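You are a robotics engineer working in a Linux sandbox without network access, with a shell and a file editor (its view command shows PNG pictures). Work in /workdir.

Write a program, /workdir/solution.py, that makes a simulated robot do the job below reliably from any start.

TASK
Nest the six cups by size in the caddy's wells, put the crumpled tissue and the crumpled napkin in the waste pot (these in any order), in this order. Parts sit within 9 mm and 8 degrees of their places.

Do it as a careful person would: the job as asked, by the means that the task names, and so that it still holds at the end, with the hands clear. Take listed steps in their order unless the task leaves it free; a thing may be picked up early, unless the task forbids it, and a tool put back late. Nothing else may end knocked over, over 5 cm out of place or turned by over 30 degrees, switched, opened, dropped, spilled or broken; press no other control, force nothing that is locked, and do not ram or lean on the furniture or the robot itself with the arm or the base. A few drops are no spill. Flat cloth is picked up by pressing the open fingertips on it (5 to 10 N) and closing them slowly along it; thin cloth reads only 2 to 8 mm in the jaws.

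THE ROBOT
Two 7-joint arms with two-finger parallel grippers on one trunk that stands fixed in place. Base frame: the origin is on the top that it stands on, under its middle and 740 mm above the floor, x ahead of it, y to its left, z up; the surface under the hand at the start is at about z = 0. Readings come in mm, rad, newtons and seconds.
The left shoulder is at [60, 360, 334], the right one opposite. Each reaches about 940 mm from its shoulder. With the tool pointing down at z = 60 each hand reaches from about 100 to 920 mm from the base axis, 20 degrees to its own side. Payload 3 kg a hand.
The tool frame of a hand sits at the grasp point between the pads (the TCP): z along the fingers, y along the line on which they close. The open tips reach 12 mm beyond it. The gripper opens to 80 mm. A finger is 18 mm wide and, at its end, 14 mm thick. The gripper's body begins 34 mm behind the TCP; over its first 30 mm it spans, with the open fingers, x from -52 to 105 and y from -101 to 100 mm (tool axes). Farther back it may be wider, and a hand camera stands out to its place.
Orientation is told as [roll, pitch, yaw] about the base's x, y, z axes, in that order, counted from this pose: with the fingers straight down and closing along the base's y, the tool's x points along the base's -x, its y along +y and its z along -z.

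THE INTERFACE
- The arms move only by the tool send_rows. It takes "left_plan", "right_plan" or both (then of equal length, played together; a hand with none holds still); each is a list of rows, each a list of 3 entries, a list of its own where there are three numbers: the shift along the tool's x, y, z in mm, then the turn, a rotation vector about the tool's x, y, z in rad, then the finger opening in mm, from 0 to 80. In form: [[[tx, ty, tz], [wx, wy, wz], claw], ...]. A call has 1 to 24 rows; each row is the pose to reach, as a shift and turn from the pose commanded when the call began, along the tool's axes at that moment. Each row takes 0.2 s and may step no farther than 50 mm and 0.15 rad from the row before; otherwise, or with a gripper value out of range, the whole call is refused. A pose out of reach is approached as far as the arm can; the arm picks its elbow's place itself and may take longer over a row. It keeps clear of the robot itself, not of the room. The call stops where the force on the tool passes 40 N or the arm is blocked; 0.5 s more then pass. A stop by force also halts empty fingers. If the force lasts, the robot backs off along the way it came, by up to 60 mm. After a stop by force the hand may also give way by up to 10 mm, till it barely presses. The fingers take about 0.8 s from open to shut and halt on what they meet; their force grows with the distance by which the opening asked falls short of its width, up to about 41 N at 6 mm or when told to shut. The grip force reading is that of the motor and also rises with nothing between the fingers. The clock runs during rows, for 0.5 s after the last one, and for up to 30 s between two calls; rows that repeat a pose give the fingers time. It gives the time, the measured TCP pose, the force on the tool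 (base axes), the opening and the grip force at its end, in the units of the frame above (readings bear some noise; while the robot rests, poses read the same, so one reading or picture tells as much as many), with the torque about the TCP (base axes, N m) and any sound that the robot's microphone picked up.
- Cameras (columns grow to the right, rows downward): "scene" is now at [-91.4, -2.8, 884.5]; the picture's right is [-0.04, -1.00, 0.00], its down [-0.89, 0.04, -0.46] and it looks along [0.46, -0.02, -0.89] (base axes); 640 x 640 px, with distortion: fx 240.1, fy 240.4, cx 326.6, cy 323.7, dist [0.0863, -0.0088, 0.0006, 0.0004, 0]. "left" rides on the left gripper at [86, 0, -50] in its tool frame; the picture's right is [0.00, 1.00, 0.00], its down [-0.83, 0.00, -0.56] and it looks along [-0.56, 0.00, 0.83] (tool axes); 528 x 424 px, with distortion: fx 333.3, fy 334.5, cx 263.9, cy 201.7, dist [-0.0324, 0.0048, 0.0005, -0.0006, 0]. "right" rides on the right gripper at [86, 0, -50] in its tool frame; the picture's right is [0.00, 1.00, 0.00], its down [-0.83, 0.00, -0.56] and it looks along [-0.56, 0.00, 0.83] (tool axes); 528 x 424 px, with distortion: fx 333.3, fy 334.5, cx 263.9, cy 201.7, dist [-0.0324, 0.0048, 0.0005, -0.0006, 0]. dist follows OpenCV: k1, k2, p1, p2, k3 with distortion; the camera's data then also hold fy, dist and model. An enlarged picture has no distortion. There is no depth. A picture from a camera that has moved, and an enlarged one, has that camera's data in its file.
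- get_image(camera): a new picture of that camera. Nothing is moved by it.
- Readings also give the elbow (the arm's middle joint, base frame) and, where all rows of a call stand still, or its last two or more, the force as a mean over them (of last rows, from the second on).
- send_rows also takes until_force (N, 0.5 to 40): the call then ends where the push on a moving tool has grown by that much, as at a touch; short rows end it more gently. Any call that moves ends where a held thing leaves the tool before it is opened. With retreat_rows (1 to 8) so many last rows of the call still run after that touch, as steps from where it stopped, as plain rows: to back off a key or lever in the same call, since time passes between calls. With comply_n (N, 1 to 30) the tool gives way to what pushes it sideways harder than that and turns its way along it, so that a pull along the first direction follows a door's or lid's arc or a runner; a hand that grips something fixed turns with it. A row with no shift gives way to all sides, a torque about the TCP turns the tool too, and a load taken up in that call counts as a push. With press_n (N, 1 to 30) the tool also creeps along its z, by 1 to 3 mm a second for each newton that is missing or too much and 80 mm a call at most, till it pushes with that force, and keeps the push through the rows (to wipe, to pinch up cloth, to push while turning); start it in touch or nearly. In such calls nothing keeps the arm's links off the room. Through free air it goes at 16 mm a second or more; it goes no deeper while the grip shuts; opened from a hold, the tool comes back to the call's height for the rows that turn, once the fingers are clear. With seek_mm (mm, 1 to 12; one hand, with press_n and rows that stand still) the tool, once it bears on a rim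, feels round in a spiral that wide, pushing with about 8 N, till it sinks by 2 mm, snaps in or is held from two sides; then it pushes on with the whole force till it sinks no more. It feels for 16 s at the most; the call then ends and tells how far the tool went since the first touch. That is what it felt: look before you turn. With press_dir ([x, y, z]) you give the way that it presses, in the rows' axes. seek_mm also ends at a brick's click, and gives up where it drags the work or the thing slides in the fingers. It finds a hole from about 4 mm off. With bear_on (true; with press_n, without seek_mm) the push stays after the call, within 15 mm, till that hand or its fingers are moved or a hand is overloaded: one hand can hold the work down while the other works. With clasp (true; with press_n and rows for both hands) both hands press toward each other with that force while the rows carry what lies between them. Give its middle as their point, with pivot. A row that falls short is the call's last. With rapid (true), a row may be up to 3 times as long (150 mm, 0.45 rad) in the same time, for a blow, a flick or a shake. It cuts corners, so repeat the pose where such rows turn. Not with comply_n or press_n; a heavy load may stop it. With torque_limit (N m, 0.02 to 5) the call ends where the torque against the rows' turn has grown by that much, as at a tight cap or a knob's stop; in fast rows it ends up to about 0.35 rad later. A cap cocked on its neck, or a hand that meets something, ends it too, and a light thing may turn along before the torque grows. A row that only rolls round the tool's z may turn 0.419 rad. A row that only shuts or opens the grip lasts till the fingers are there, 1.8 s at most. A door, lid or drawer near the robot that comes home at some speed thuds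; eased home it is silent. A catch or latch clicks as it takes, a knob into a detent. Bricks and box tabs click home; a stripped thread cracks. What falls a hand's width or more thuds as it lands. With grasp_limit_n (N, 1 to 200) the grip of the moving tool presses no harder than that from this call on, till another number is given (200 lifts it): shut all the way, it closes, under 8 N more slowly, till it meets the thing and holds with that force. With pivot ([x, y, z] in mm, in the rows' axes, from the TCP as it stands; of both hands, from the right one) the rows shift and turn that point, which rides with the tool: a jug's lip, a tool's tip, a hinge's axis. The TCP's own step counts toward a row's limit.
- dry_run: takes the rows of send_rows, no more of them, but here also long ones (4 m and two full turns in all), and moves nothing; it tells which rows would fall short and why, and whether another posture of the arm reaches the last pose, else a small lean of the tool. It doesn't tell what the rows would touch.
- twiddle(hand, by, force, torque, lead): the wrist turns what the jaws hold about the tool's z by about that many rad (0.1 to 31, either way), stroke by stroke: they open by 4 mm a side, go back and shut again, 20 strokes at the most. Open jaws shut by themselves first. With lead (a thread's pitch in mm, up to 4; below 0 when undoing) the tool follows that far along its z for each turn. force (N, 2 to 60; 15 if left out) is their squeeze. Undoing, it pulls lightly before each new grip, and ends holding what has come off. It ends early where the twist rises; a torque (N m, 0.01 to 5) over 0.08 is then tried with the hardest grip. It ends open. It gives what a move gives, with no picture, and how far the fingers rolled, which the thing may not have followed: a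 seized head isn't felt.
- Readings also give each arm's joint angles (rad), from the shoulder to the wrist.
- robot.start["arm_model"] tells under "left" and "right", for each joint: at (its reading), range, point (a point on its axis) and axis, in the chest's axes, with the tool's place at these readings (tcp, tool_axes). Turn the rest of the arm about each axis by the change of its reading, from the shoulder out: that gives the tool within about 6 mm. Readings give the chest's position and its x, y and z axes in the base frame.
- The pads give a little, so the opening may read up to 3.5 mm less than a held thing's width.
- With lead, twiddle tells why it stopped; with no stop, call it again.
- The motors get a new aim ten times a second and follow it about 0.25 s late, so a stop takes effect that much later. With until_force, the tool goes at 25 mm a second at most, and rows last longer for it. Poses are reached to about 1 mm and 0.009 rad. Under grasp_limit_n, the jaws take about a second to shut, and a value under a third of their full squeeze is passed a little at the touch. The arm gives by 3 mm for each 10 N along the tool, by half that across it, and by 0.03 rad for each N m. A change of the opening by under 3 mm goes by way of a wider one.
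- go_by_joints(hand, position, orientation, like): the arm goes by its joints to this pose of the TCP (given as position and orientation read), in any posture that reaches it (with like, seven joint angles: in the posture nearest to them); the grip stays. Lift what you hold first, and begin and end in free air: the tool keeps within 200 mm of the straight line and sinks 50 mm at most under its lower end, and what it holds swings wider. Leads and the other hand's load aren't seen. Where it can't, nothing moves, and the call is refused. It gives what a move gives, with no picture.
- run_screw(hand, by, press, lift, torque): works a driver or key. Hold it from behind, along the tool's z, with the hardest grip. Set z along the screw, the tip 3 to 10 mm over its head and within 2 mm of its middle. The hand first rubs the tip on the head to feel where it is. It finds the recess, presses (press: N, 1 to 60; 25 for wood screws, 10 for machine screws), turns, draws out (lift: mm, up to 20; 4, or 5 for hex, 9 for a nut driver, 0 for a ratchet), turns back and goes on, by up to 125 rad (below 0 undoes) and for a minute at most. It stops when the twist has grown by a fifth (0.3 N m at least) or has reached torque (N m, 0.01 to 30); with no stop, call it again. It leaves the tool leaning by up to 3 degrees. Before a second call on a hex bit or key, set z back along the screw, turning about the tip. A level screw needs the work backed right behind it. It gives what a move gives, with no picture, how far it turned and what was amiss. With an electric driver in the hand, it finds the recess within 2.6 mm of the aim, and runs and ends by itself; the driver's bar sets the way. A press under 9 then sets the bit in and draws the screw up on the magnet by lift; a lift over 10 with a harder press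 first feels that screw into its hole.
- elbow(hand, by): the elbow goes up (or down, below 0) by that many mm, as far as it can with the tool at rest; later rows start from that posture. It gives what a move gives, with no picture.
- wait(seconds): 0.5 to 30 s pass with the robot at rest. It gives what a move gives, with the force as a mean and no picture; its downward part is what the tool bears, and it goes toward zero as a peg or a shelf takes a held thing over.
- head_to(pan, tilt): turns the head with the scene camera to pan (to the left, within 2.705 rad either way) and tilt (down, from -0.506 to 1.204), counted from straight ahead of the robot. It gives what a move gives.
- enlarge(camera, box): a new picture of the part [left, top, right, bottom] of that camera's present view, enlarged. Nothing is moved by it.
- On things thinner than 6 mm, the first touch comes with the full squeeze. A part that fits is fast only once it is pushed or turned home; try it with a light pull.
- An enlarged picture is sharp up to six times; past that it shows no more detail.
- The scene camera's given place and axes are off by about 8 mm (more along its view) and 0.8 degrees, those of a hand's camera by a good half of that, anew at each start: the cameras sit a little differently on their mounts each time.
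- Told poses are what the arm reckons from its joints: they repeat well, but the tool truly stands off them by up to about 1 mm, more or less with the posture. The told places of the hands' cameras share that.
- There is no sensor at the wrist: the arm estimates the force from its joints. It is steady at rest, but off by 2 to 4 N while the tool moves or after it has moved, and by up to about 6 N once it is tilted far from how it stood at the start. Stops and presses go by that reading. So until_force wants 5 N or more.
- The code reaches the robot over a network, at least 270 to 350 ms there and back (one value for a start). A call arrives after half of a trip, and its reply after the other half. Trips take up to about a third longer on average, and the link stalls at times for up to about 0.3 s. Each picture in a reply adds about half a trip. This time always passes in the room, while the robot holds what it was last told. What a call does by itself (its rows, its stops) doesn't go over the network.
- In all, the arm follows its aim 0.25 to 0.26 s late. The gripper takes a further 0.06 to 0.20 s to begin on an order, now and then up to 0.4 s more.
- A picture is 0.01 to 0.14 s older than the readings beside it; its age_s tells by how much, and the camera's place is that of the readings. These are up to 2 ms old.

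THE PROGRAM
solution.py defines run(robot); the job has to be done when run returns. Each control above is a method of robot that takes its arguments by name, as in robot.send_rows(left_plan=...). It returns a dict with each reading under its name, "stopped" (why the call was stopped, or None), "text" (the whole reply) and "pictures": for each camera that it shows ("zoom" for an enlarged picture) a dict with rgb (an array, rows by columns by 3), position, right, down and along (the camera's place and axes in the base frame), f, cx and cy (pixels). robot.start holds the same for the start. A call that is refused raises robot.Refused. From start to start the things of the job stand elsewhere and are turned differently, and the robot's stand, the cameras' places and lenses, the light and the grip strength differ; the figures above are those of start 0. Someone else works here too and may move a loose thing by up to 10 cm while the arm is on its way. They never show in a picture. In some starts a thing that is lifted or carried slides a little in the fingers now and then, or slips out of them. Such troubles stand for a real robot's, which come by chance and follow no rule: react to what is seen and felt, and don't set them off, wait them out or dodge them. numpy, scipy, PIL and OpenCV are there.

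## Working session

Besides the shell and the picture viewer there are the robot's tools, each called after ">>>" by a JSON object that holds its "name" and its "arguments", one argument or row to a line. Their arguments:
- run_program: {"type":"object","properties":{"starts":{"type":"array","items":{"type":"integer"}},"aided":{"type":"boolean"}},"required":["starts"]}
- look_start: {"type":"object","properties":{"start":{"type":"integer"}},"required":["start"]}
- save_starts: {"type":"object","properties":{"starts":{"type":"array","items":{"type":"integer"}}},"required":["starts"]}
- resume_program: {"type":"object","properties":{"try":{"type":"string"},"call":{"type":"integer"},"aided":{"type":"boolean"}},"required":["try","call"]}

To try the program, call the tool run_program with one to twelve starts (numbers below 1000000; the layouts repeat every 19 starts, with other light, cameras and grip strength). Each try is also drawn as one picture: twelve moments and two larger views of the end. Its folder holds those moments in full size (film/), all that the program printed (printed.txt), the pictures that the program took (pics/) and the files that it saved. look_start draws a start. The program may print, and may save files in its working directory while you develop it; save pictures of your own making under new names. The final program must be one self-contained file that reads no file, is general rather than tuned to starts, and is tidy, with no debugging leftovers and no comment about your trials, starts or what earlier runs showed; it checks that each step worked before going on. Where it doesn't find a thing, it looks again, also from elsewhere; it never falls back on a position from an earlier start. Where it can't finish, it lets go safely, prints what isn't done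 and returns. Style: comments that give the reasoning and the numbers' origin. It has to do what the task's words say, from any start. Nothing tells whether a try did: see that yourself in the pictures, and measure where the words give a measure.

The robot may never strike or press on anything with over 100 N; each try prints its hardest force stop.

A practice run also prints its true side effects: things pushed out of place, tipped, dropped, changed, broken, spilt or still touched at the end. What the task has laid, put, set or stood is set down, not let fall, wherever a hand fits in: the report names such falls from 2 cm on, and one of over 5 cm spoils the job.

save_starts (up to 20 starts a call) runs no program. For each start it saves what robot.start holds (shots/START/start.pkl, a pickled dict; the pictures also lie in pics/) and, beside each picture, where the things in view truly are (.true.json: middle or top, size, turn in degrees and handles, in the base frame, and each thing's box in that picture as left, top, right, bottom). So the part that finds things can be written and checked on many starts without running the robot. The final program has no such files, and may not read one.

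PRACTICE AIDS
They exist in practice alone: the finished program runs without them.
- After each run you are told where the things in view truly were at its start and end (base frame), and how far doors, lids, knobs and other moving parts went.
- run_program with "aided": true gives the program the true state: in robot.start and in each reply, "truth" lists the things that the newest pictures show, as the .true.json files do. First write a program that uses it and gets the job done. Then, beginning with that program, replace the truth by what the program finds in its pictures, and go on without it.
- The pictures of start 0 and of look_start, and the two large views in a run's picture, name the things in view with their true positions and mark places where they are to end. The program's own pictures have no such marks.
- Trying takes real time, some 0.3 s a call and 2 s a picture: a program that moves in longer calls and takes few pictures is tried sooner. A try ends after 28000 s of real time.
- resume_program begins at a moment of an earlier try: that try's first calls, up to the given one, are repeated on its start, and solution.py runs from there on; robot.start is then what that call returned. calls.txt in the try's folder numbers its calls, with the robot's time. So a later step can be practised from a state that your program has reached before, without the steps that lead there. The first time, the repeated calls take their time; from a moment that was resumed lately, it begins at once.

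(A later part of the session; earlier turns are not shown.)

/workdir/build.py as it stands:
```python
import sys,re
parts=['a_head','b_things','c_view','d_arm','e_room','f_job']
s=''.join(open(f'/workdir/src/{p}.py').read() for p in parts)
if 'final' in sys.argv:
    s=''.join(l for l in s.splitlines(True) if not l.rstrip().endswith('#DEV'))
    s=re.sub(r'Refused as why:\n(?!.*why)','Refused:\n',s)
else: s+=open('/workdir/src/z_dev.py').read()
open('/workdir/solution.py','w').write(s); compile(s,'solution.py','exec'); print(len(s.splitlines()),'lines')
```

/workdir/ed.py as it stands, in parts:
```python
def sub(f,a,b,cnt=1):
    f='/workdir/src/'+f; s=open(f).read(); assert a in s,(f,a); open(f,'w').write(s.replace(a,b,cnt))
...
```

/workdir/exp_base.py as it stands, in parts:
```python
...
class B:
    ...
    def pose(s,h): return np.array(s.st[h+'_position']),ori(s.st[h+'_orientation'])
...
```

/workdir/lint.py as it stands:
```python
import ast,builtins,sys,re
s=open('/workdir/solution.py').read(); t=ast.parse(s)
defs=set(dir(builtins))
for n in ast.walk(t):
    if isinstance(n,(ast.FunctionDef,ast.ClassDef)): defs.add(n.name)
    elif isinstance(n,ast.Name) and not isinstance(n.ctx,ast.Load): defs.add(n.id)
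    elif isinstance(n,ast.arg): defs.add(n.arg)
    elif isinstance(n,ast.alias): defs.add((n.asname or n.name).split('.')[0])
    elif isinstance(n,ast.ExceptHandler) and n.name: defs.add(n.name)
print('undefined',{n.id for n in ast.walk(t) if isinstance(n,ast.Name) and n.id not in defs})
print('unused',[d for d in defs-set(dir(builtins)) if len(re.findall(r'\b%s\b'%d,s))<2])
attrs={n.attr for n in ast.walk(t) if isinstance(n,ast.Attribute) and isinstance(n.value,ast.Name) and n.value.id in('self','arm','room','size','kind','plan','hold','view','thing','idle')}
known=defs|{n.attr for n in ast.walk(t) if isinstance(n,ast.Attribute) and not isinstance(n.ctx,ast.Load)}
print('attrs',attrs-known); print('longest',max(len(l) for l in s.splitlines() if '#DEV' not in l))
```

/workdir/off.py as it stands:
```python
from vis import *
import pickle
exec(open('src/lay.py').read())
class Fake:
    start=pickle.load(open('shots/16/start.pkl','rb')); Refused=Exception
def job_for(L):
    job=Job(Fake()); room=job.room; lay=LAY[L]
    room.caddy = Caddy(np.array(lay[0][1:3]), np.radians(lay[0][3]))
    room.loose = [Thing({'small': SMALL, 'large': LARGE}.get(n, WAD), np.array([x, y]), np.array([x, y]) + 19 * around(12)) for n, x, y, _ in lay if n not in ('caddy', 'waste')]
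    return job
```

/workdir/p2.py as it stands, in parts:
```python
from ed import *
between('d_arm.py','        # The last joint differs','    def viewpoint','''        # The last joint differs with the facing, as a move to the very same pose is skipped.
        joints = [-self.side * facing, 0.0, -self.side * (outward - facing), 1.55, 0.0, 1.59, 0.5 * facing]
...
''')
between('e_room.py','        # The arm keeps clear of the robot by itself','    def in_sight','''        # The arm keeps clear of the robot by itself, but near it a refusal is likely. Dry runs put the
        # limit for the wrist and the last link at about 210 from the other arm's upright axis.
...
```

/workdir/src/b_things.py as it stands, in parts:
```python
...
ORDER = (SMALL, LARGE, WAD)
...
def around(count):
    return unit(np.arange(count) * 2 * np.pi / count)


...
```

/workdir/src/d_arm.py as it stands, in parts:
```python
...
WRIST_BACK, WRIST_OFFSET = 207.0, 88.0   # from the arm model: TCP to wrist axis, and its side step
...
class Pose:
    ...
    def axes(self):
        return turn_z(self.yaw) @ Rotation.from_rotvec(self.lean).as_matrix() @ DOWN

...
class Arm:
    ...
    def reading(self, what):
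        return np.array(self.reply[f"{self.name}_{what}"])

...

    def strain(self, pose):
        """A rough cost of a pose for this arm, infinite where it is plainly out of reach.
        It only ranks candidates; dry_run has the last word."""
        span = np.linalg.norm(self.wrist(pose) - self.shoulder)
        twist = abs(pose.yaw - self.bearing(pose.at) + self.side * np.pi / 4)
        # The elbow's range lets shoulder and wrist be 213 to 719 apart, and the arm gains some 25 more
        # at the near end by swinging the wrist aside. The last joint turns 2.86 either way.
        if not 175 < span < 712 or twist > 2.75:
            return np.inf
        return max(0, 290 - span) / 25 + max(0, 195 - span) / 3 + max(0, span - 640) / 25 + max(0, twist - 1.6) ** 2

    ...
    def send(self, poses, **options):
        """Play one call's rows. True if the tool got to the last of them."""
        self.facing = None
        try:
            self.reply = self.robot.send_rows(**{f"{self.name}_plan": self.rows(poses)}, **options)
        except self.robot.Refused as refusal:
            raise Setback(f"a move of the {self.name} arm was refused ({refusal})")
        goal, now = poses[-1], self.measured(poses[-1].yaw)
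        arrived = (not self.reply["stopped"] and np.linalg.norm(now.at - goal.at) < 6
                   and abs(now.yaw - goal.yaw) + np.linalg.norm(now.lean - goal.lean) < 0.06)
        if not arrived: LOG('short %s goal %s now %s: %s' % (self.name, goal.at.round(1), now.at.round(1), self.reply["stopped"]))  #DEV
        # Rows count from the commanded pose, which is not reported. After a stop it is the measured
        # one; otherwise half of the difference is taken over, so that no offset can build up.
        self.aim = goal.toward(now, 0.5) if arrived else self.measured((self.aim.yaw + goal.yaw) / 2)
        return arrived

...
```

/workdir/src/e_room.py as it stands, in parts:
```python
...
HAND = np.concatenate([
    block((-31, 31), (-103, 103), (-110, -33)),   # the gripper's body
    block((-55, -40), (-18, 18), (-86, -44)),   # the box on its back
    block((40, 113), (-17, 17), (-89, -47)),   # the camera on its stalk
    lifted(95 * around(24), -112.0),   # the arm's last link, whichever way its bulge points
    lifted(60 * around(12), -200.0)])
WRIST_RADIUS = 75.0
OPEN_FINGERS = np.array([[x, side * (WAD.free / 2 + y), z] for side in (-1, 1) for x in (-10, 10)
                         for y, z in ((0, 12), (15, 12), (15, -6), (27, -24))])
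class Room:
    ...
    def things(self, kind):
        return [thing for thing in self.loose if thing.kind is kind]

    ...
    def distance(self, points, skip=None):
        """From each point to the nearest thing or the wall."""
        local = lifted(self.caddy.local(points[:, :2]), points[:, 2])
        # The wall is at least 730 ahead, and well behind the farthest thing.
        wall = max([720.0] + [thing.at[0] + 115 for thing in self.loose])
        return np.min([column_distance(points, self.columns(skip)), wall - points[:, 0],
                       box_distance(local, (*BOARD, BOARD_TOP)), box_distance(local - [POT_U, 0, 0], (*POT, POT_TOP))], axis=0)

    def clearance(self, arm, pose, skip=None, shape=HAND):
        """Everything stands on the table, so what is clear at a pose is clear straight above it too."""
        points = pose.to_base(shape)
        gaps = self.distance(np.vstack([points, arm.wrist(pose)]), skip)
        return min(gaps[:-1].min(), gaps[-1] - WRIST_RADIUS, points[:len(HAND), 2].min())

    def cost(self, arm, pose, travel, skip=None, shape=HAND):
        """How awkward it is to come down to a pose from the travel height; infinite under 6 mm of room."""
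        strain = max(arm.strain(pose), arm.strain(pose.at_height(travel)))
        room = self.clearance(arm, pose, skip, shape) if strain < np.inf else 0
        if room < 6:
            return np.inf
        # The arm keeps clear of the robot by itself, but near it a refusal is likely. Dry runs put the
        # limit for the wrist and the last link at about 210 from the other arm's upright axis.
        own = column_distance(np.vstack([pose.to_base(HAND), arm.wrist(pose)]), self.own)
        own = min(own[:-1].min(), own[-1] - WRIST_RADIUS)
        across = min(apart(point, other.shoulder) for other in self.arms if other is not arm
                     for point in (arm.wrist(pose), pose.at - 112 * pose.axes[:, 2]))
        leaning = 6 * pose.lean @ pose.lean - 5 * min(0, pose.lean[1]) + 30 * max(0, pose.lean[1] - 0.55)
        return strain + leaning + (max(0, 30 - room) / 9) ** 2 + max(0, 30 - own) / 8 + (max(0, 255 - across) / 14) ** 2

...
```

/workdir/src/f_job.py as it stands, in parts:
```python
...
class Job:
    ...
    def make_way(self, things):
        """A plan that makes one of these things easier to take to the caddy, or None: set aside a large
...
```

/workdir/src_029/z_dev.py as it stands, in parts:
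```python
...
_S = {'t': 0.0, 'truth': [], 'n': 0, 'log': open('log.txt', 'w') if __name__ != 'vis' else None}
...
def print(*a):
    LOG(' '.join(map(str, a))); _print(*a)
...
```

View /workdir/m.png

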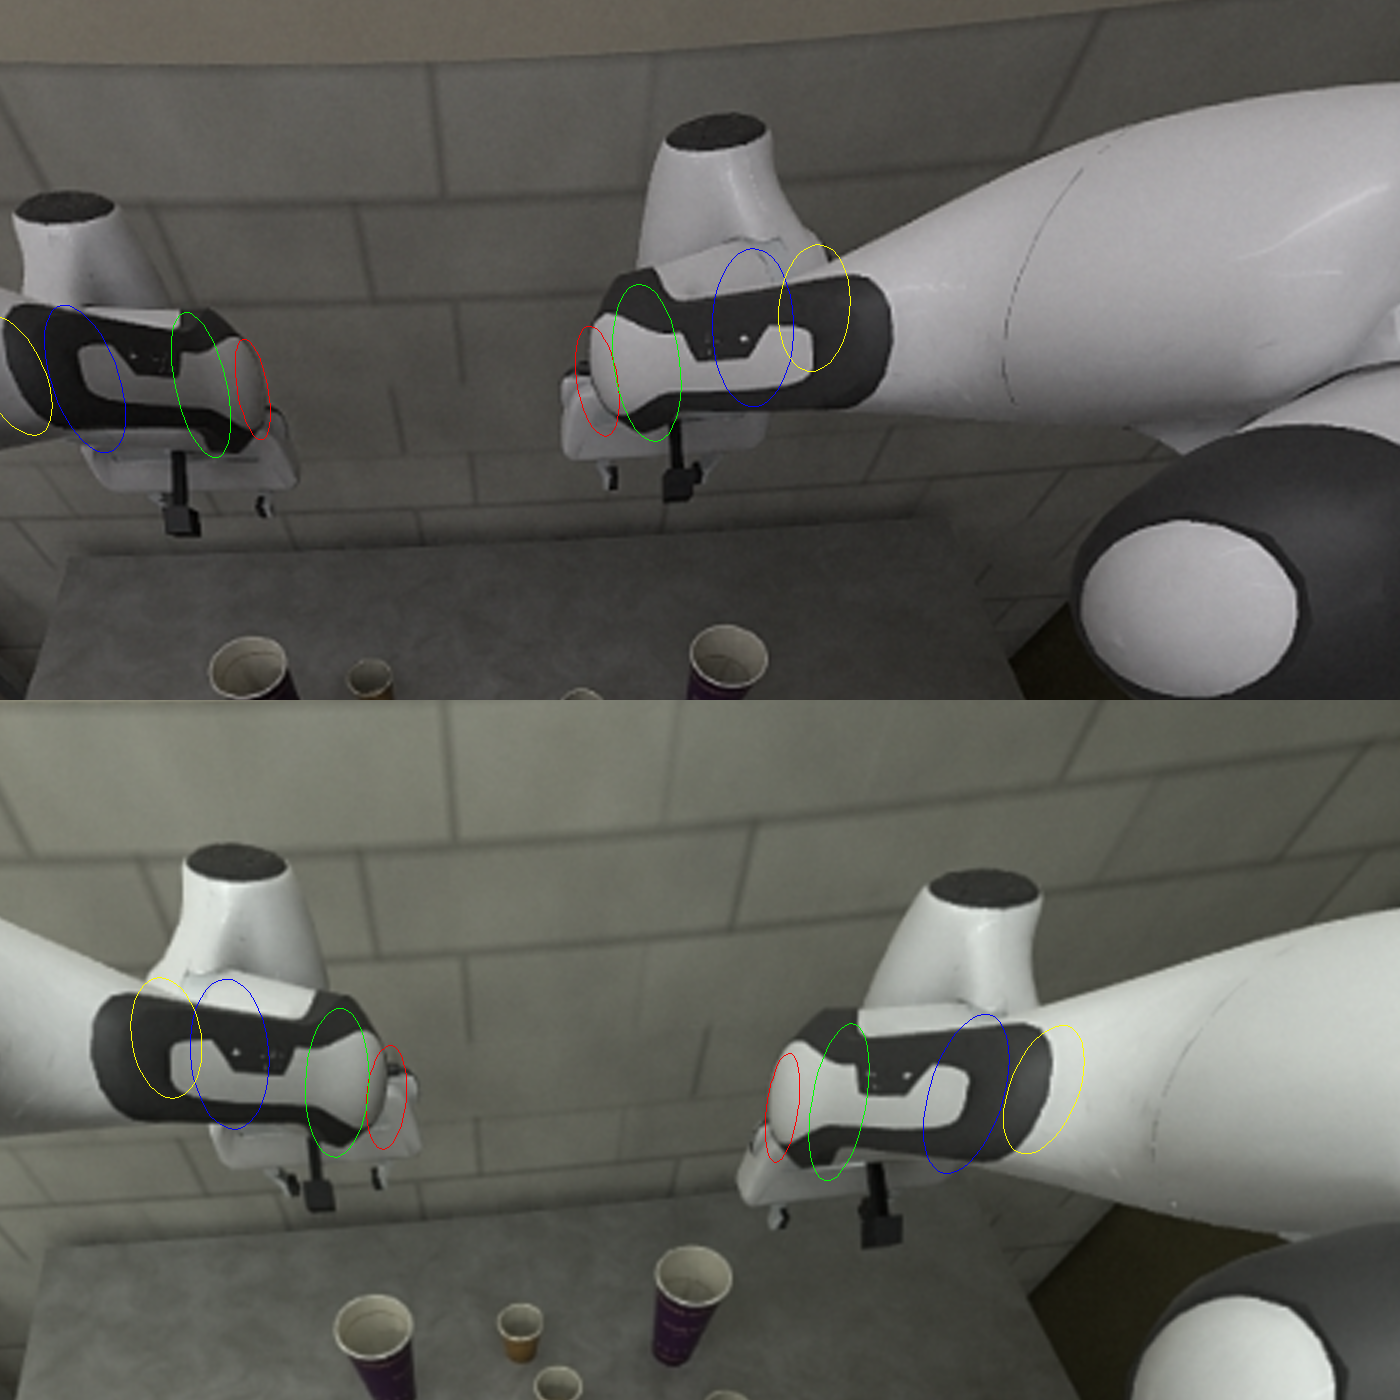

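```bash
cd /workdir; cat > p3.py <<'E'
from ed import *
sub('d_arm.py','''    def strain(self, pose):
''','''    def housing(self, pose):
        """The middles of balls that hold the wrist's housing, which stands out 130 on the arm's inner
        side. The arm may swing it round the tool's axis, and by far the most when it is folded tight."""
        axis, wrist = pose.axes[:, 2], self.wrist(pose)
        back = pose.at - WRIST_BACK * axis
        inner = np.cross(wrist - back, axis) * self.side * 80 / WRIST_OFFSET
        swing = np.interp(np.linalg.norm(wrist - self.shoulder), (220, 300), (1.2, 0.4))
        turns = Rotation.from_rotvec(np.linspace(-swing, swing, 7)[:, None] * axis)
        return back + np.vstack([turns.apply(wrist - back), turns.apply(wrist - back + inner)])

    def strain(self, pose):
''')
sub('e_room.py','''        gaps = self.distance(np.vstack([points, arm.wrist(pose)]), skip)
        return min(gaps[:-1].min(), gaps[-1] - WRIST_RADIUS, points[:len(HAND), 2].min())
''','''        gaps = self.distance(np.vstack([points, arm.housing(pose)]), skip)
        return min(gaps[:len(points)].min(), gaps[len(points):].min() - HOUSING_RADIUS, points[:len(HAND), 2].min())
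''')
sub('e_room.py','WRIST_RADIUS = 75.0\n','HOUSING_RADIUS = 58.0\n')
sub('e_room.py','''        own = min(own[:-1].min(), own[-1] - WRIST_RADIUS)
''','''        own = min(own[:-1].min(), own[-1] - 75)
''')
sub('d_arm.py','''        if not arrived: LOG('short''','''        CHECK_SWING(self, now)  #DEV
        if not arrived: LOG('short''')
s=open('src/z_dev.py').read()+'''def CHECK_SWING(arm, pose):
    turn, shift, out = np.eye(3), arm.chest, []
    for angle, at, point, axis in zip(arm.reading("joint angles"), arm.model["at"], arm.model["point"], arm.model["axis"]):
        place = turn @ point + shift; out.append(place)
        turn = turn @ Rotation.from_rotvec((angle - at) * np.array(axis)).as_matrix()
        shift = place - turn @ point
    axis = pose.axes[:, 2]; back = pose.at - WRIST_BACK * axis; m, r = arm.wrist(pose) - back, out[5] - back
    _S.setdefault('swing', []).append((_S['n'], arm.side, *pose.at, pose.yaw, pose.lean[1], np.linalg.norm(m + back - arm.shoulder), np.arctan2(np.cross(m, r) @ axis, m @ r), *arm.reading("joint angles"), *out[3]))
    np.save('swing.npy', np.array(_S['swing']))
'''
open('src/z_dev.py','w').write(s)
E
python3 p3.py; cat > t35.py <<'E'
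from off import *
import time
def LOG(t,l=1): pass
for L in range(19):
    job=job_for(L); room=job.room; job.first_miss=lambda plan: None; out=[]; t=time.time()
    for kind in ORDER:
        while room.done[kind]<kind.count:
            plan=job.plan(room.things(kind),job.arms)
            if plan is None:
                plan=job.make_way(room.things(kind))
                if plan is None: out.append('FAIL'); room.loose.remove(room.things(kind)[0]); room.done[kind]+=1; continue
                out.append('(way %s %.0f)'%(plan.thing.kind.name[0],plan.cost)); room.loose.remove(plan.thing); room.loose.append(replace(plan.thing,at=plan.spot,outline=plan.spot+19*around(12))); continue
            out.append('%s%s%.0f'%(plan.arm.name[0].upper(),kind.name[0],plan.cost)); room.loose.remove(plan.thing); room.done[kind]+=1
    print(L,' '.join(out),'%.0fs'%(time.time()-t))
E
python3 t35.py
```

```text
   plan right small cup at [417. -82.] cost 0.5 pick yaw 0.79 lean 0.00 room 35 place yaw 0.79 lean [0. 0.] z 80 room 44 refusals 0 spot None
   plan left small cup at [483. 203.] cost 1.3 pick yaw -0.52 lean 0.15 room 24 place yaw -1.57 lean [0.   0.15] z 89 room 34 refusals 0 spot None
   plan left small cup at [ 232. -232.] cost 2.9 pick yaw 0.26 lean 0.30 room 28 place yaw -1.05 lean [0.  0.3] z 98 room 30 refusals 0 spot None
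   plan right large cup at [ 427. -258.] cost 0.4 pick yaw 0.52 lean 0.00 room 150 place yaw 0.52 lean [0. 0.] z 165 room 42 refusals 0 spot None
   plan left large cup at [445. 329.] cost 0.7 pick yaw -1.57 lean 0.15 room 42 place yaw -1.57 lean [0.   0.15] z 178 room 36 refusals 0 spot None
   plan right large cup at [273. 249.] cost 1.3 pick yaw 0.79 lean 0.15 room 30 place yaw 0.79 lean [0.   0.15] z 191 room 36 refusals 0 spot None
   plan left paper wad at [ 282. -323.] cost 8.9 pick yaw 0.26 lean 0.30 room 43 place yaw -1.83 lean [0.  0.2] z 53 room 12 refusals 0 spot None
   plan left paper wad at [263. 416.] cost 9.4 pick yaw 0.26 lean 0.45 room 37 place yaw -1.83 lean [0.  0.3] z 57 room 10 refusals 0 spot None
0 Rs0 Ls1 Ls3 Rl0 Ll1 Rl1 Lp9 Lp9 4s
   plan left small cup at [591. -97.] cost 0.7 pick yaw -2.36 lean 0.00 room 34 place yaw -2.36 lean [0. 0.] z 80 room 44 refusals 0 spot None
   plan left small cup at [ 444. -240.] cost 1.5 pick yaw -3.14 lean 0.00 room 22 place yaw -3.14 lean [0. 0.] z 89 room 39 refusals 0 spot None
   plan left small cup at [ 167. -220.] cost 17.2 pick yaw 0.26 lean 0.30 room 33 place yaw -0.52 lean [0.  0.3] z 98 room 30 refusals 0 spot None
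   plan right large cup at [163. 124.] cost 0.5 pick yaw 0.79 lean 0.00 room 154 place yaw 0.79 lean [0. 0.] z 165 room 97 refusals 0 spot None
   plan left large cup at [533. 105.] cost 0.5 pick yaw -2.88 lean 0.00 room 73 place yaw -2.88 lean [0. 0.] z 178 room 41 refusals 0 spot None
   plan left large cup at [ 340. -310.] cost 1.5 pick yaw -3.93 lean 0.15 room 110 place yaw -3.14 lean [0.   0.15] z 191 room 36 refusals 0 spot None
   plan left paper wad at [298. 326.] cost 9.2 pick yaw -0.26 lean 0.45 room 37 place yaw -1.57 lean [0.  0.2] z 53 room 12 refusals 0 spot None
   plan right paper wad at [ 310. -413.] cost 11.1 pick yaw -0.26 lean 0.45 room 37 place yaw 1.57 lean [-0.  -0.2] z 57 room 10 refusals 0 spot None
1 Ls1 Ls2 Ls17 Rl0 Ll1 Ll2 Lp9 Rp11 4s
   plan left small cup at [442. -85.] cost 0.6 pick yaw -3.14 lean 0.00 room 41 place yaw -3.14 lean [0. 0.] z 80 room 44 refusals 0 spot None
   plan left small cup at [532. -53.] cost 0.6 pick yaw -2.88 lean 0.00 room 34 place yaw -2.88 lean [0. 0.] z 89 room 39 refusals 0 spot None
   plan left small cup at [ 191. -242.] cost 17.3 pick yaw 0.00 lean 0.30 room 23 place yaw -0.52 lean [0.  0.3] z 98 room 30 refusals 0 spot None
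   plan right large cup at [ 488. -292.] cost 0.4 pick yaw 0.26 lean 0.00 room 136 place yaw 0.26 lean [0. 0.] z 165 room 85 refusals 0 spot None
   plan left large cup at [475. 122.] cost 0.5 pick yaw -2.62 lean 0.00 room 125 place yaw -2.62 lean [0. 0.] z 178 room 41 refusals 0 spot None
   plan right large cup at [208. 155.] cost 0.6 pick yaw 0.52 lean 0.00 room 78 place yaw 0.52 lean [0. 0.] z 191 room 41 refusals 0 spot None
   plan left paper wad at [387. 287.] cost 7.2 pick yaw -0.79 lean 0.15 room 49 place yaw -1.64 lean [0.  0.2] z 53 room 12 refusals 0 spot None
   plan left paper wad at [ 352. -359.] cost 7.8 pick yaw -3.93 lean 0.30 room 30 place yaw -1.64 lean [0.  0.3] z 57 room 10 refusals 0 spot None
2 Ls1 Ls1 Ls17 Rl0 Ll0 Rl1 Lp7 Lp8 4s
   plan left small cup at [ 419. -111.] cost 0.6 pick yaw -3.14 lean 0.00 room 44 place yaw -3.14 lean [0. 0.] z 80 room 44 refusals 0 spot None
   plan left small cup at [525. -75.] cost 0.6 pick yaw -2.88 lean 0.00 room 39 place yaw -2.88 lean [0. 0.] z 89 room 39 refusals 0 spot None
   plan left small cup at [ 356. -318.] cost 1.1 pick yaw -3.67 lean 0.15 room 36 place yaw -3.40 lean [0.   0.15] z 98 room 34 refusals 0 spot None
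   plan right large cup at [ 502. -288.] cost 0.4 pick yaw 0.26 lean 0.00 room 123 place yaw 0.26 lean [0. 0.] z 165 room 85 refusals 0 spot None
   plan left large cup at [473. 106.] cost 0.5 pick yaw -1.57 lean 0.00 room 50 place yaw -1.57 lean [0. 0.] z 178 room 41 refusals 0 spot None
   plan right large cup at [130. 159.] cost 4.3 pick yaw -0.52 lean 0.30 room 69 place yaw 0.26 lean [0.  0.3] z 191 room 30 refusals 0 spot None
   plan left paper wad at [401. 310.] cost 7.2 pick yaw -1.31 lean 0.15 room 49 place yaw -1.80 lean [0.  0.2] z 53 room 12 refusals 0 spot None
   plan right paper wad at [ 263. -433.] cost 13.7 pick yaw -0.26 lean 0.45 room 37 place yaw 1.34 lean [-0.  -0.2] z 57 room 10 refusals 0 spot None
3 Ls1 Ls1 Ls1 Rl0 Ll0 Rl4 Lp7 Rp14 4s
   plan right small cup at [ 513. -135.] cost 0.5 pick yaw 0.26 lean 0.00 room 34 place yaw 0.26 lean [0. 0.] z 80 room 44 refusals 0 spot None
   plan right small cup at [557.  -3.] cost 0.6 pick yaw 0.26 lean 0.00 room 43 place yaw 0.26 lean [0. 0.] z 89 room 39 refusals 0 spot None
   plan left small cup at [ 111. -125.] cost 2.2 pick yaw 0.00 lean 0.30 room 47 place yaw -0.26 lean [0.  0.3] z 98 room 30 refusals 0 spot None
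   plan left large cup at [502. 182.] cost 0.5 pick yaw -2.62 lean 0.00 room 112 place yaw -2.62 lean [0. 0.] z 165 room 97 refusals 0 spot None
   plan right large cup at [132.  98.] cost 0.7 pick yaw 1.05 lean 0.15 room 64 place yaw 1.05 lean [0.   0.15] z 178 room 36 refusals 0 spot None
   plan right large cup at [ 394. -298.] cost 0.8 pick yaw 0.26 lean 0.15 room 133 place yaw 0.26 lean [0.   0.15] z 191 room 36 refusals 0 spot None
   plan left paper wad at [233. 301.] cost 11.7 pick yaw 0.26 lean 0.45 room 37 place yaw -1.99 lean [0.  0.2] z 53 room 12 refusals 0 spot None
   plan left paper wad at [ 256. -205.] cost 10.9 pick yaw -1.31 lean 0.45 room 20 place yaw -1.99 lean [0.  0.3] z 57 room 10 refusals 0 spot None
4 Rs1 Rs1 Ls2 Ll0 Rl1 Rl1 Lp12 Lp11 5s
   plan left small cup at [388. -30.] cost 0.5 pick yaw -3.14 lean 0.00 room 31 place yaw -3.14 lean [0. 0.] z 80 room 45 refusals 0 spot None
   plan left small cup at [ 459. -134.] cost 0.6 pick yaw -3.14 lean 0.00 room 30 place yaw -3.14 lean [0. 0.] z 89 room 39 refusals 0 spot None
   plan left small cup at [ 110. -220.] cost 35.9 pick yaw -4.97 lean 0.30 room 27 place yaw -2.09 lean [0.  0.3] z 98 room 30 refusals 0 spot None
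   plan left large cup at [484. 158.] cost 0.5 pick yaw -2.62 lean 0.00 room 96 place yaw -2.62 lean [0. 0.] z 165 room 66 refusals 0 spot None
   plan left large cup at [ 354. -257.] cost 0.7 pick yaw -3.40 lean 0.00 room 68 place yaw -3.40 lean [0. 0.] z 178 room 41 refusals 0 spot None
   plan right large cup at [294. 131.] cost 0.8 pick yaw 0.52 lean 0.15 room 74 place yaw 0.52 lean [0.   0.15] z 191 room 36 refusals 0 spot None
   plan left paper wad at [215. 268.] cost 19.7 pick yaw -1.31 lean 0.45 room 37 place yaw 0.07 lean [-0.  -0.1] z 48 room 10 refusals 0 spot None
   plan right paper wad at [ 210. -266.] cost 23.3 pick yaw -0.26 lean 0.60 room 14 place yaw 3.21 lean [0.  0.3] z 57 room 10 refusals 0 spot None
5 Ls1 Ls1 Ls36 Ll0 Ll1 Rl1 Lp20 Rp23 5s
   plan right small cup at [ 486. -134.] cost 0.5 pick yaw 0.26 lean 0.00 room 36 place yaw 0.26 lean [0. 0.] z 80 room 44 refusals 0 spot None
   plan left small cup at [513.  49.] cost 0.8 pick yaw -1.31 lean 0.15 room 30 place yaw -1.31 lean [0.   0.15] z 89 room 34 refusals 0 spot None
   plan left small cup at [122. -90.] cost 1.4 pick yaw 0.00 lean 0.15 room 81 place yaw -1.31 lean [0.   0.15] z 98 room 34 refusals 0 spot None
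   plan left large cup at [577. 172.] cost 0.6 pick yaw -2.62 lean 0.00 room 37 place yaw -2.62 lean [0. 0.] z 165 room 45 refusals 0 spot None
   plan left large cup at [ 332. -246.] cost 0.7 pick yaw -2.09 lean 0.00 room 45 place yaw -2.09 lean [0. 0.] z 178 room 41 refusals 0 spot None
   plan right large cup at [106. 141.] cost 3.5 pick yaw -0.26 lean 0.30 room 135 place yaw 0.26 lean [0.  0.3] z 191 room 30 refusals 0 spot None
   plan right paper wad at [ 456. -302.] cost 7.1 pick yaw 1.31 lean 0.00 room 54 place yaw 1.12 lean [0.  0.2] z 53 room 12 refusals 0 spot None
   plan right paper wad at [314. 346.] cost 7.7 pick yaw 1.31 lean -0.15 room 49 place yaw 1.12 lean [0.  0.3] z 57 room 10 refusals 0 spot None
6 Rs0 Ls1 Ls1 Ll1 Ll1 Rl4 Rp7 Rp8 5s
   plan right small cup at [427. -52.] cost 0.5 pick yaw 0.26 lean 0.00 room 44 place yaw 0.26 lean [0. 0.] z 80 room 44 refusals 0 spot None
   plan right small cup at [531. -14.] cost 0.6 pick yaw 0.26 lean 0.00 room 54 place yaw 0.26 lean [0. 0.] z 89 room 39 refusals 0 spot None
   plan left small cup at [ 164. -144.] cost 1.5 pick yaw -3.93 lean 0.15 room 28 place yaw -3.14 lean [0.   0.15] z 98 room 34 refusals 0 spot None
   plan right large cup at [ 434. -255.] cost 0.4 pick yaw 0.52 lean 0.00 room 134 place yaw 0.52 lean [0. 0.] z 165 room 52 refusals 0 spot None
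   plan left large cup at [631. 148.] cost 1.4 pick yaw -2.36 lean 0.15 room 24 place yaw -1.83 lean [0.   0.15] z 178 room 36 refusals 0 spot None
   plan right large cup at [198. 239.] cost 11.0 pick yaw -0.26 lean 0.30 room 41 place yaw 0.52 lean [0.  0.3] z 191 room 30 refusals 0 spot None
   plan left paper wad at [509. 236.] cost 7.1 pick yaw -1.83 lean 0.00 room 50 place yaw -1.64 lean [0.  0.2] z 53 room 12 refusals 0 spot None
   plan left paper wad at [ 287. -258.] cost 6.6 pick yaw -0.79 lean 0.15 room 49 place yaw -1.64 lean [0.  0.3] z 57 room 10 refusals 0 spot None
7 Rs0 Rs1 Ls1 Rl0 Ll1 Rl11 Lp7 Lp7 5s
   plan left small cup at [413. 139.] cost 0.7 pick yaw -1.31 lean 0.15 room 28 place yaw -1.31 lean [0.   0.15] z 80 room 39 refusals 0 spot None
   plan left small cup at [408. -85.] cost 1.8 pick yaw -2.36 lean 0.00 room 22 place yaw -2.36 lean [0. 0.] z 89 room 39 refusals 0 spot None
   plan left small cup at [ 272. -239.] cost 3.1 pick yaw -0.26 lean 0.00 room 20 place yaw -1.31 lean [0. 0.] z 98 room 39 refusals 0 spot None
   plan right large cup at [ 392. -212.] cost 0.6 pick yaw 0.52 lean 0.15 room 130 place yaw 0.52 lean [0.   0.15] z 165 room 52 refusals 0 spot None
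   plan left large cup at [471. 274.] cost 1.7 pick yaw -1.31 lean 0.30 room 95 place yaw -0.79 lean [0.  0.3] z 178 room 30 refusals 0 spot None
   plan right large cup at [229. 326.] cost 17.8 pick yaw -0.26 lean 0.30 room 34 place yaw 0.52 lean [0.  0.3] z 191 room 30 refusals 0 spot None
   plan left paper wad at [360. 298.] cost 7.7 pick yaw 0.26 lean 0.30 room 34 place yaw -1.54 lean [0.  0.2] z 53 room 12 refusals 0 spot None
   plan left paper wad at [ 258. -335.] cost 9.2 pick yaw 0.26 lean 0.45 room 37 place yaw -1.54 lean [0.  0.3] z 57 room 10 refusals 0 spot None
8 Ls1 Ls2 Ls3 Rl1 Ll2 Rl18 Lp8 Lp9 4s
   plan left small cup at [395.  -7.] cost 0.5 pick yaw -3.14 lean 0.00 room 50 place yaw -3.14 lean [0. 0.] z 80 room 44 refusals 0 spot None
   plan left small cup at [599.  18.] cost 0.8 pick yaw -2.36 lean 0.00 room 26 place yaw -2.36 lean [0. 0.] z 89 room 39 refusals 0 spot None
   plan left small cup at [ 246. -251.] cost 5.3 pick yaw 0.00 lean 0.15 room 21 place yaw -1.57 lean [0.   0.15] z 98 room 34 refusals 0 spot None
   plan right large cup at [ 417. -206.] cost 0.4 pick yaw 0.52 lean 0.00 room 134 place yaw 0.52 lean [0. 0.] z 165 room 93 refusals 0 spot None
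   plan right large cup at [331. 190.] cost 0.6 pick yaw 0.52 lean 0.00 room 43 place yaw 0.52 lean [0. 0.] z 178 room 41 refusals 0 spot None
   plan left large cup at [516. 264.] cost 0.7 pick yaw -1.83 lean 0.00 room 96 place yaw -1.83 lean [0. 0.] z 191 room 41 refusals 0 spot None
   plan left paper wad at [366. 322.] cost 7.6 pick yaw -0.79 lean 0.30 room 43 place yaw -1.64 lean [0.  0.2] z 53 room 12 refusals 0 spot None
   plan left paper wad at [ 378. -348.] cost 7.8 pick yaw -3.93 lean 0.30 room 43 place yaw -1.64 lean [0.  0.3] z 57 room 10 refusals 0 spot None
9 Ls0 Ls1 Ls5 Rl0 Rl1 Ll1 Lp8 Lp8 5s
   plan right small cup at [542. -96.] cost 0.5 pick yaw 0.00 lean 0.00 room 30 place yaw 0.00 lean [0. 0.] z 80 room 44 refusals 0 spot None
   plan right small cup at [552.   0.] cost 0.6 pick yaw 0.79 lean 0.00 room 41 place yaw 0.79 lean [0. 0.] z 89 room 39 refusals 0 spot None
   plan left small cup at [ 343. -313.] cost 1.7 pick yaw -3.67 lean 0.15 room 23 place yaw -3.14 lean [0.   0.15] z 98 room 34 refusals 0 spot None
   plan right large cup at [ 471. -281.] cost 0.4 pick yaw 0.26 lean 0.00 room 118 place yaw 0.26 lean [0. 0.] z 165 room 80 refusals 0 spot None
   plan left large cup at [544. 176.] cost 0.5 pick yaw -2.36 lean 0.00 room 81 place yaw -2.36 lean [0. 0.] z 178 room 41 refusals 0 spot None
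   plan right large cup at [206. 187.] cost 2.1 pick yaw 0.00 lean 0.30 room 73 place yaw 0.26 lean [0.  0.3] z 191 room 30 refusals 0 spot None
   plan right paper wad at [405. 281.] cost 7.1 pick yaw 3.40 lean 0.15 room 45 place yaw 1.62 lean [-0.  -0.1] z 48 room 10 refusals 0 spot None
   plan right paper wad at [ 211. -308.] cost 15.2 pick yaw 1.05 lean 0.60 room 26 place yaw 1.62 lean [-0.  -0.2] z 62 room 14 refusals 0 spot None
10 Rs1 Rs1 Ls2 Rl0 Ll1 Rl2 Rp7 Rp15 5s
   plan left small cup at [477.  50.] cost 0.5 pick yaw -2.88 lean 0.00 room 46 place yaw -2.88 lean [0. 0.] z 80 room 44 refusals 0 spot None
   plan left small cup at [ 151. -154.] cost 2.7 pick yaw 0.26 lean 0.30 room 63 place yaw -0.79 lean [0.  0.3] z 89 room 30 refusals 0 spot None
   plan left small cup at [ 495. -171.] cost 4.5 pick yaw -3.14 lean -0.18 room 18 place yaw -3.14 lean [ 0.   -0.18] z 98 room 33 refusals 0 spot None
   plan right large cup at [ 384. -171.] cost 0.5 pick yaw 0.52 lean 0.00 room 115 place yaw 0.52 lean [0. 0.] z 165 room 76 refusals 0 spot None
   plan left large cup at [579. 200.] cost 1.1 pick yaw -0.79 lean 0.15 room 35 place yaw -0.79 lean [0.   0.15] z 178 room 36 refusals 0 spot None
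   plan right large cup at [355. 306.] cost 1.7 pick yaw 3.93 lean 0.15 room 73 place yaw 2.36 lean [0.   0.15] z 191 room 36 refusals 0 spot None
   plan right paper wad at [ 435. -353.] cost 6.5 pick yaw 1.31 lean 0.00 room 54 place yaw 1.52 lean [-0.  -0.1] z 48 room 10 refusals 0 spot None
   plan left paper wad at [344. 429.] cost 7.0 pick yaw 0.26 lean 0.30 room 43 place yaw -1.62 lean [0.  0.3] z 57 room 10 refusals 0 spot None
11 Ls1 Ls3 Ls5 Rl0 Ll1 Rl2 Rp6 Lp7 5s
   plan left small cup at [478.  11.] cost 0.5 pick yaw -2.62 lean 0.00 room 45 place yaw -2.62 lean [0. 0.] z 80 room 44 refusals 0 spot None
   plan left small cup at [600.  14.] cost 0.9 pick yaw -2.36 lean 0.15 room 29 place yaw -2.36 lean [0.   0.15] z 89 room 34 refusals 0 spot None
   plan left small cup at [ 182. -237.] cost 19.1 pick yaw 0.26 lean 0.30 room 34 place yaw -1.05 lean [0.  0.3] z 98 room 30 refusals 0 spot None
   plan left large cup at [346. 179.] cost 0.9 pick yaw -0.52 lean 0.15 room 60 place yaw -1.57 lean [0.   0.15] z 165 room 100 refusals 0 spot None
   plan right large cup at [ 364. -316.] cost 1.6 pick yaw 0.26 lean 0.30 room 131 place yaw 1.05 lean [0.  0.3] z 178 room 30 refusals 0 spot None
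   plan right large cup at [195. 250.] cost 16.5 pick yaw -0.26 lean 0.30 room 158 place yaw 0.79 lean [0.  0.3] z 191 room 30 refusals 0 spot None
   plan left paper wad at [426. 335.] cost 6.5 pick yaw -2.36 lean 0.00 room 54 place yaw -2.41 lean [-0.  -0.1] z 48 room 10 refusals 0 spot None
   plan right paper wad at [ 232. -329.] cost 12.2 pick yaw 0.26 lean 0.60 room 26 place yaw 0.73 lean [0.  0.3] z 57 room 10 refusals 0 spot None
12 Ls1 Ls1 Ls19 Ll1 Rl2 Rl16 Lp6 Rp12 4s
   plan right small cup at [582.  77.] cost 0.7 pick yaw 1.31 lean 0.00 room 30 place yaw 1.31 lean [0. 0.] z 80 room 44 refusals 0 spot None
   plan right small cup at [467.  -5.] cost 0.8 pick yaw 1.05 lean 0.15 room 36 place yaw 1.05 lean [0.   0.15] z 89 room 34 refusals 0 spot None
   plan left small cup at [ 296. -134.] cost 0.8 pick yaw -1.57 lean 0.15 room 57 place yaw -1.57 lean [0.   0.15] z 98 room 34 refusals 0 spot None
   plan right large cup at [ 506. -152.] cost 0.5 pick yaw 0.52 lean 0.00 room 119 place yaw 0.52 lean [0. 0.] z 165 room 42 refusals 0 spot None
   plan right large cup at [517. 225.] cost 1.9 pick yaw 3.40 lean 0.30 room 94 place yaw 2.36 lean [0.  0.3] z 178 room 30 refusals 0 spot None
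   plan right large cup at [217. 298.] cost 21.3 pick yaw -0.52 lean 0.30 room 20 place yaw 0.52 lean [0.  0.3] z 191 room 30 refusals 0 spot None
   plan left paper wad at [387. 411.] cost 7.3 pick yaw -0.26 lean 0.15 room 49 place yaw -1.43 lean [0.  0.2] z 53 room 12 refusals 0 spot None
   plan left paper wad at [ 302. -294.] cost 6.5 pick yaw -1.31 lean 0.00 room 54 place yaw -1.43 lean [0.  0.3] z 57 room 10 refusals 0 spot None
13 Rs1 Rs1 Ls1 Rl0 Rl2 Rl21 Lp7 Lp7 5s
   plan left small cup at [469. -69.] cost 0.6 pick yaw -3.14 lean 0.00 room 49 place yaw -3.14 lean [0. 0.] z 80 room 44 refusals 0 spot None
   plan left small cup at [ 569. -144.] cost 0.7 pick yaw -3.14 lean 0.00 room 38 place yaw -3.14 lean [0. 0.] z 89 room 39 refusals 0 spot None
   plan left small cup at [ 224. -341.] cost 23.7 pick yaw 0.26 lean 0.30 room 34 place yaw -0.52 lean [0.  0.3] z 98 room 30 refusals 0 spot None
   plan left large cup at [570. 113.] cost 0.6 pick yaw -2.62 lean 0.00 room 44 place yaw -2.62 lean [0. 0.] z 165 room 97 refusals 0 spot None
   plan left large cup at [329. 111.] cost 0.6 pick yaw -1.83 lean 0.15 room 128 place yaw -1.83 lean [0.   0.15] z 178 room 36 refusals 0 spot None
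   plan right large cup at [ 443. -308.] cost 1.8 pick yaw 1.31 lean 0.30 room 113 place yaw 1.31 lean [0.  0.3] z 191 room 30 refusals 0 spot None
   plan left paper wad at [356. 299.] cost 7.3 pick yaw -0.26 lean 0.30 room 43 place yaw -3.77 lean [-0.  -0.1] z 48 room 10 refusals 0 spot None
   plan right paper wad at [ 437. -421.] cost 8.4 pick yaw -0.79 lean 0.00 room 54 place yaw -0.63 lean [0.  0.3] z 57 room 10 refusals 0 spot None
14 Ls1 Ls1 Ls24 Ll1 Ll1 Rl2 Lp7 Rp8 5s
   plan right small cup at [425.  -2.] cost 0.5 pick yaw 0.52 lean 0.00 room 39 place yaw 0.52 lean [0. 0.] z 80 room 44 refusals 0 spot None
   plan right small cup at [531.  61.] cost 0.6 pick yaw 1.05 lean 0.00 room 29 place yaw 1.05 lean [0. 0.] z 89 room 39 refusals 0 spot None
   plan left small cup at [ 189. -162.] cost 1.6 pick yaw 0.00 lean 0.15 room 67 place yaw -0.79 lean [0.   0.15] z 98 room 34 refusals 0 spot None
   plan right large cup at [ 465. -253.] cost 1.5 pick yaw 0.79 lean 0.30 room 138 place yaw 0.79 lean [0.  0.3] z 165 room 86 refusals 0 spot None
   plan left large cup at [511. 219.] cost 1.7 pick yaw -1.31 lean 0.30 room 93 place yaw -0.79 lean [0.  0.3] z 178 room 30 refusals 0 spot None
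   plan right large cup at [292. 288.] cost 2.7 pick yaw -0.26 lean 0.30 room 114 place yaw 0.79 lean [0.  0.3] z 191 room 30 refusals 0 spot None
   plan left paper wad at [322. 447.] cost 7.9 pick yaw -0.26 lean 0.45 room 37 place yaw -2.76 lean [-0.  -0.1] z 48 room 10 refusals 0 spot None
   plan right paper wad at [ 193. -263.] cost 13.8 pick yaw 0.00 lean 0.60 room 26 place yaw 0.38 lean [0.  0.3] z 57 room 10 refusals 0 spot None
15 Rs1 Rs1 Ls2 Rl1 Ll2 Rl3 Lp8 Rp14 5s
   plan left small cup at [ 555. -155.] cost 0.7 pick yaw -3.14 lean 0.00 room 30 place yaw -3.14 lean [0. 0.] z 80 room 44 refusals 0 spot None
   plan left small cup at [549. -47.] cost 0.7 pick yaw -1.83 lean 0.00 room 27 place yaw -1.83 lean [0. 0.] z 89 room 39 refusals 0 spot None
   plan left small cup at [ 223. -368.] cost 26.0 pick yaw 0.00 lean 0.30 room 43 place yaw -1.05 lean [0.  0.3] z 98 room 30 refusals 0 spot None
   plan left large cup at [463.  85.] cost 0.6 pick yaw -2.88 lean 0.00 room 61 place yaw -2.88 lean [0. 0.] z 165 room 98 refusals 0 spot None
   plan left large cup at [316. 115.] cost 0.6 pick yaw -0.52 lean 0.15 room 167 place yaw -0.52 lean [0.   0.15] z 178 room 36 refusals 0 spot None
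   plan right large cup at [ 464. -359.] cost 3.4 pick yaw 0.79 lean 0.30 room 105 place yaw 0.79 lean [0.  0.3] z 191 room 30 refusals 0 spot None
   plan right paper wad at [278. 326.] cost 8.8 pick yaw -0.26 lean 0.30 room 43 place yaw 0.47 lean [0.  0.2] z 53 room 12 refusals 0 spot None
   plan right paper wad at [ 342. -318.] cost 8.4 pick yaw -0.26 lean 0.45 room 21 place yaw 0.47 lean [0.  0.3] z 57 room 10 refusals 0 spot None
16 Ls1 Ls1 Ls26 Ll1 Ll1 Rl3 Rp9 Rp8 4s
   plan left small cup at [389.  78.] cost 0.4 pick yaw -1.83 lean 0.00 room 41 place yaw -1.83 lean [0. 0.] z 80 room 44 refusals 0 spot None
   plan right small cup at [426. -93.] cost 0.7 pick yaw 0.52 lean 0.00 room 25 place yaw 0.52 lean [0. 0.] z 89 room 39 refusals 0 spot None
   plan left small cup at [ 264. -269.] cost 6.7 pick yaw -0.26 lean 0.00 room 22 place yaw -1.57 lean [0. 0.] z 98 room 39 refusals 0 spot None
   plan right large cup at [ 390. -243.] cost 0.6 pick yaw 0.52 lean 0.15 room 123 place yaw 0.52 lean [0.   0.15] z 165 room 43 refusals 0 spot None
   plan right large cup at [280. 220.] cost 0.6 pick yaw 0.52 lean 0.00 room 30 place yaw 0.52 lean [0. 0.] z 178 room 41 refusals 0 spot None
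   plan right large cup at [143. 216.] cost 22.1 pick yaw 4.71 lean 0.30 room 56 place yaw 2.36 lean [0.  0.3] z 191 room 30 refusals 0 spot None
   plan left paper wad at [457. 344.] cost 7.1 pick yaw -1.31 lean 0.00 room 54 place yaw -1.57 lean [0.  0.2] z 53 room 12 refusals 0 spot None
   plan left paper wad at [ 404. -361.] cost 8.7 pick yaw -3.93 lean 0.45 room 37 place yaw -1.57 lean [0.  0.3] z 57 room 10 refusals 0 spot None
17 Ls0 Rs1 Ls7 Rl1 Rl1 Rl22 Lp7 Lp9 4s
   plan right small cup at [475. -57.] cost 0.6 pick yaw 0.26 lean 0.00 room 28 place yaw 0.26 lean [0. 0.] z 80 room 44 refusals 0 spot None
   plan right small cup at [ 496. -241.] cost 0.7 pick yaw 0.79 lean 0.15 room 34 place yaw 0.79 lean [0.   0.15] z 89 room 34 refusals 0 spot None
   plan left small cup at [ 212. -207.] cost 3.4 pick yaw 0.26 lean 0.30 room 23 place yaw -0.26 lean [0.  0.3] z 98 room 30 refusals 0 spot None
   plan right large cup at [ 481. -393.] cost 0.4 pick yaw 0.26 lean 0.00 room 148 place yaw 0.26 lean [0. 0.] z 165 room 44 refusals 0 spot None
   plan right large cup at [317. 146.] cost 0.6 pick yaw 1.05 lean 0.00 room 48 place yaw 1.05 lean [0. 0.] z 178 room 41 refusals 0 spot None
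   plan right large cup at [631. -39.] cost 1.4 pick yaw 2.36 lean 0.15 room 24 place yaw 2.09 lean [0.   0.15] z 191 room 36 refusals 0 spot None
   plan left paper wad at [ 316. -350.] cost 9.0 pick yaw -4.45 lean 0.30 room 34 place yaw -1.61 lean [0.  0.2] z 53 room 12 refusals 0 spot None
   plan left paper wad at [276. 315.] cost 9.0 pick yaw -0.26 lean 0.45 room 37 place yaw -1.61 lean [0.  0.3] z 57 room 10 refusals 0 spot None
18 Rs1 Rs1 Ls3 Rl0 Rl1 Rl1 Lp9 Lp9 4s
```

```bash
cd /workdir; python3 build.py; python3 lint.py
```

```text
1460 lines
undefined set()
unused ['__getattr__']
attrs set()
longest 257
```

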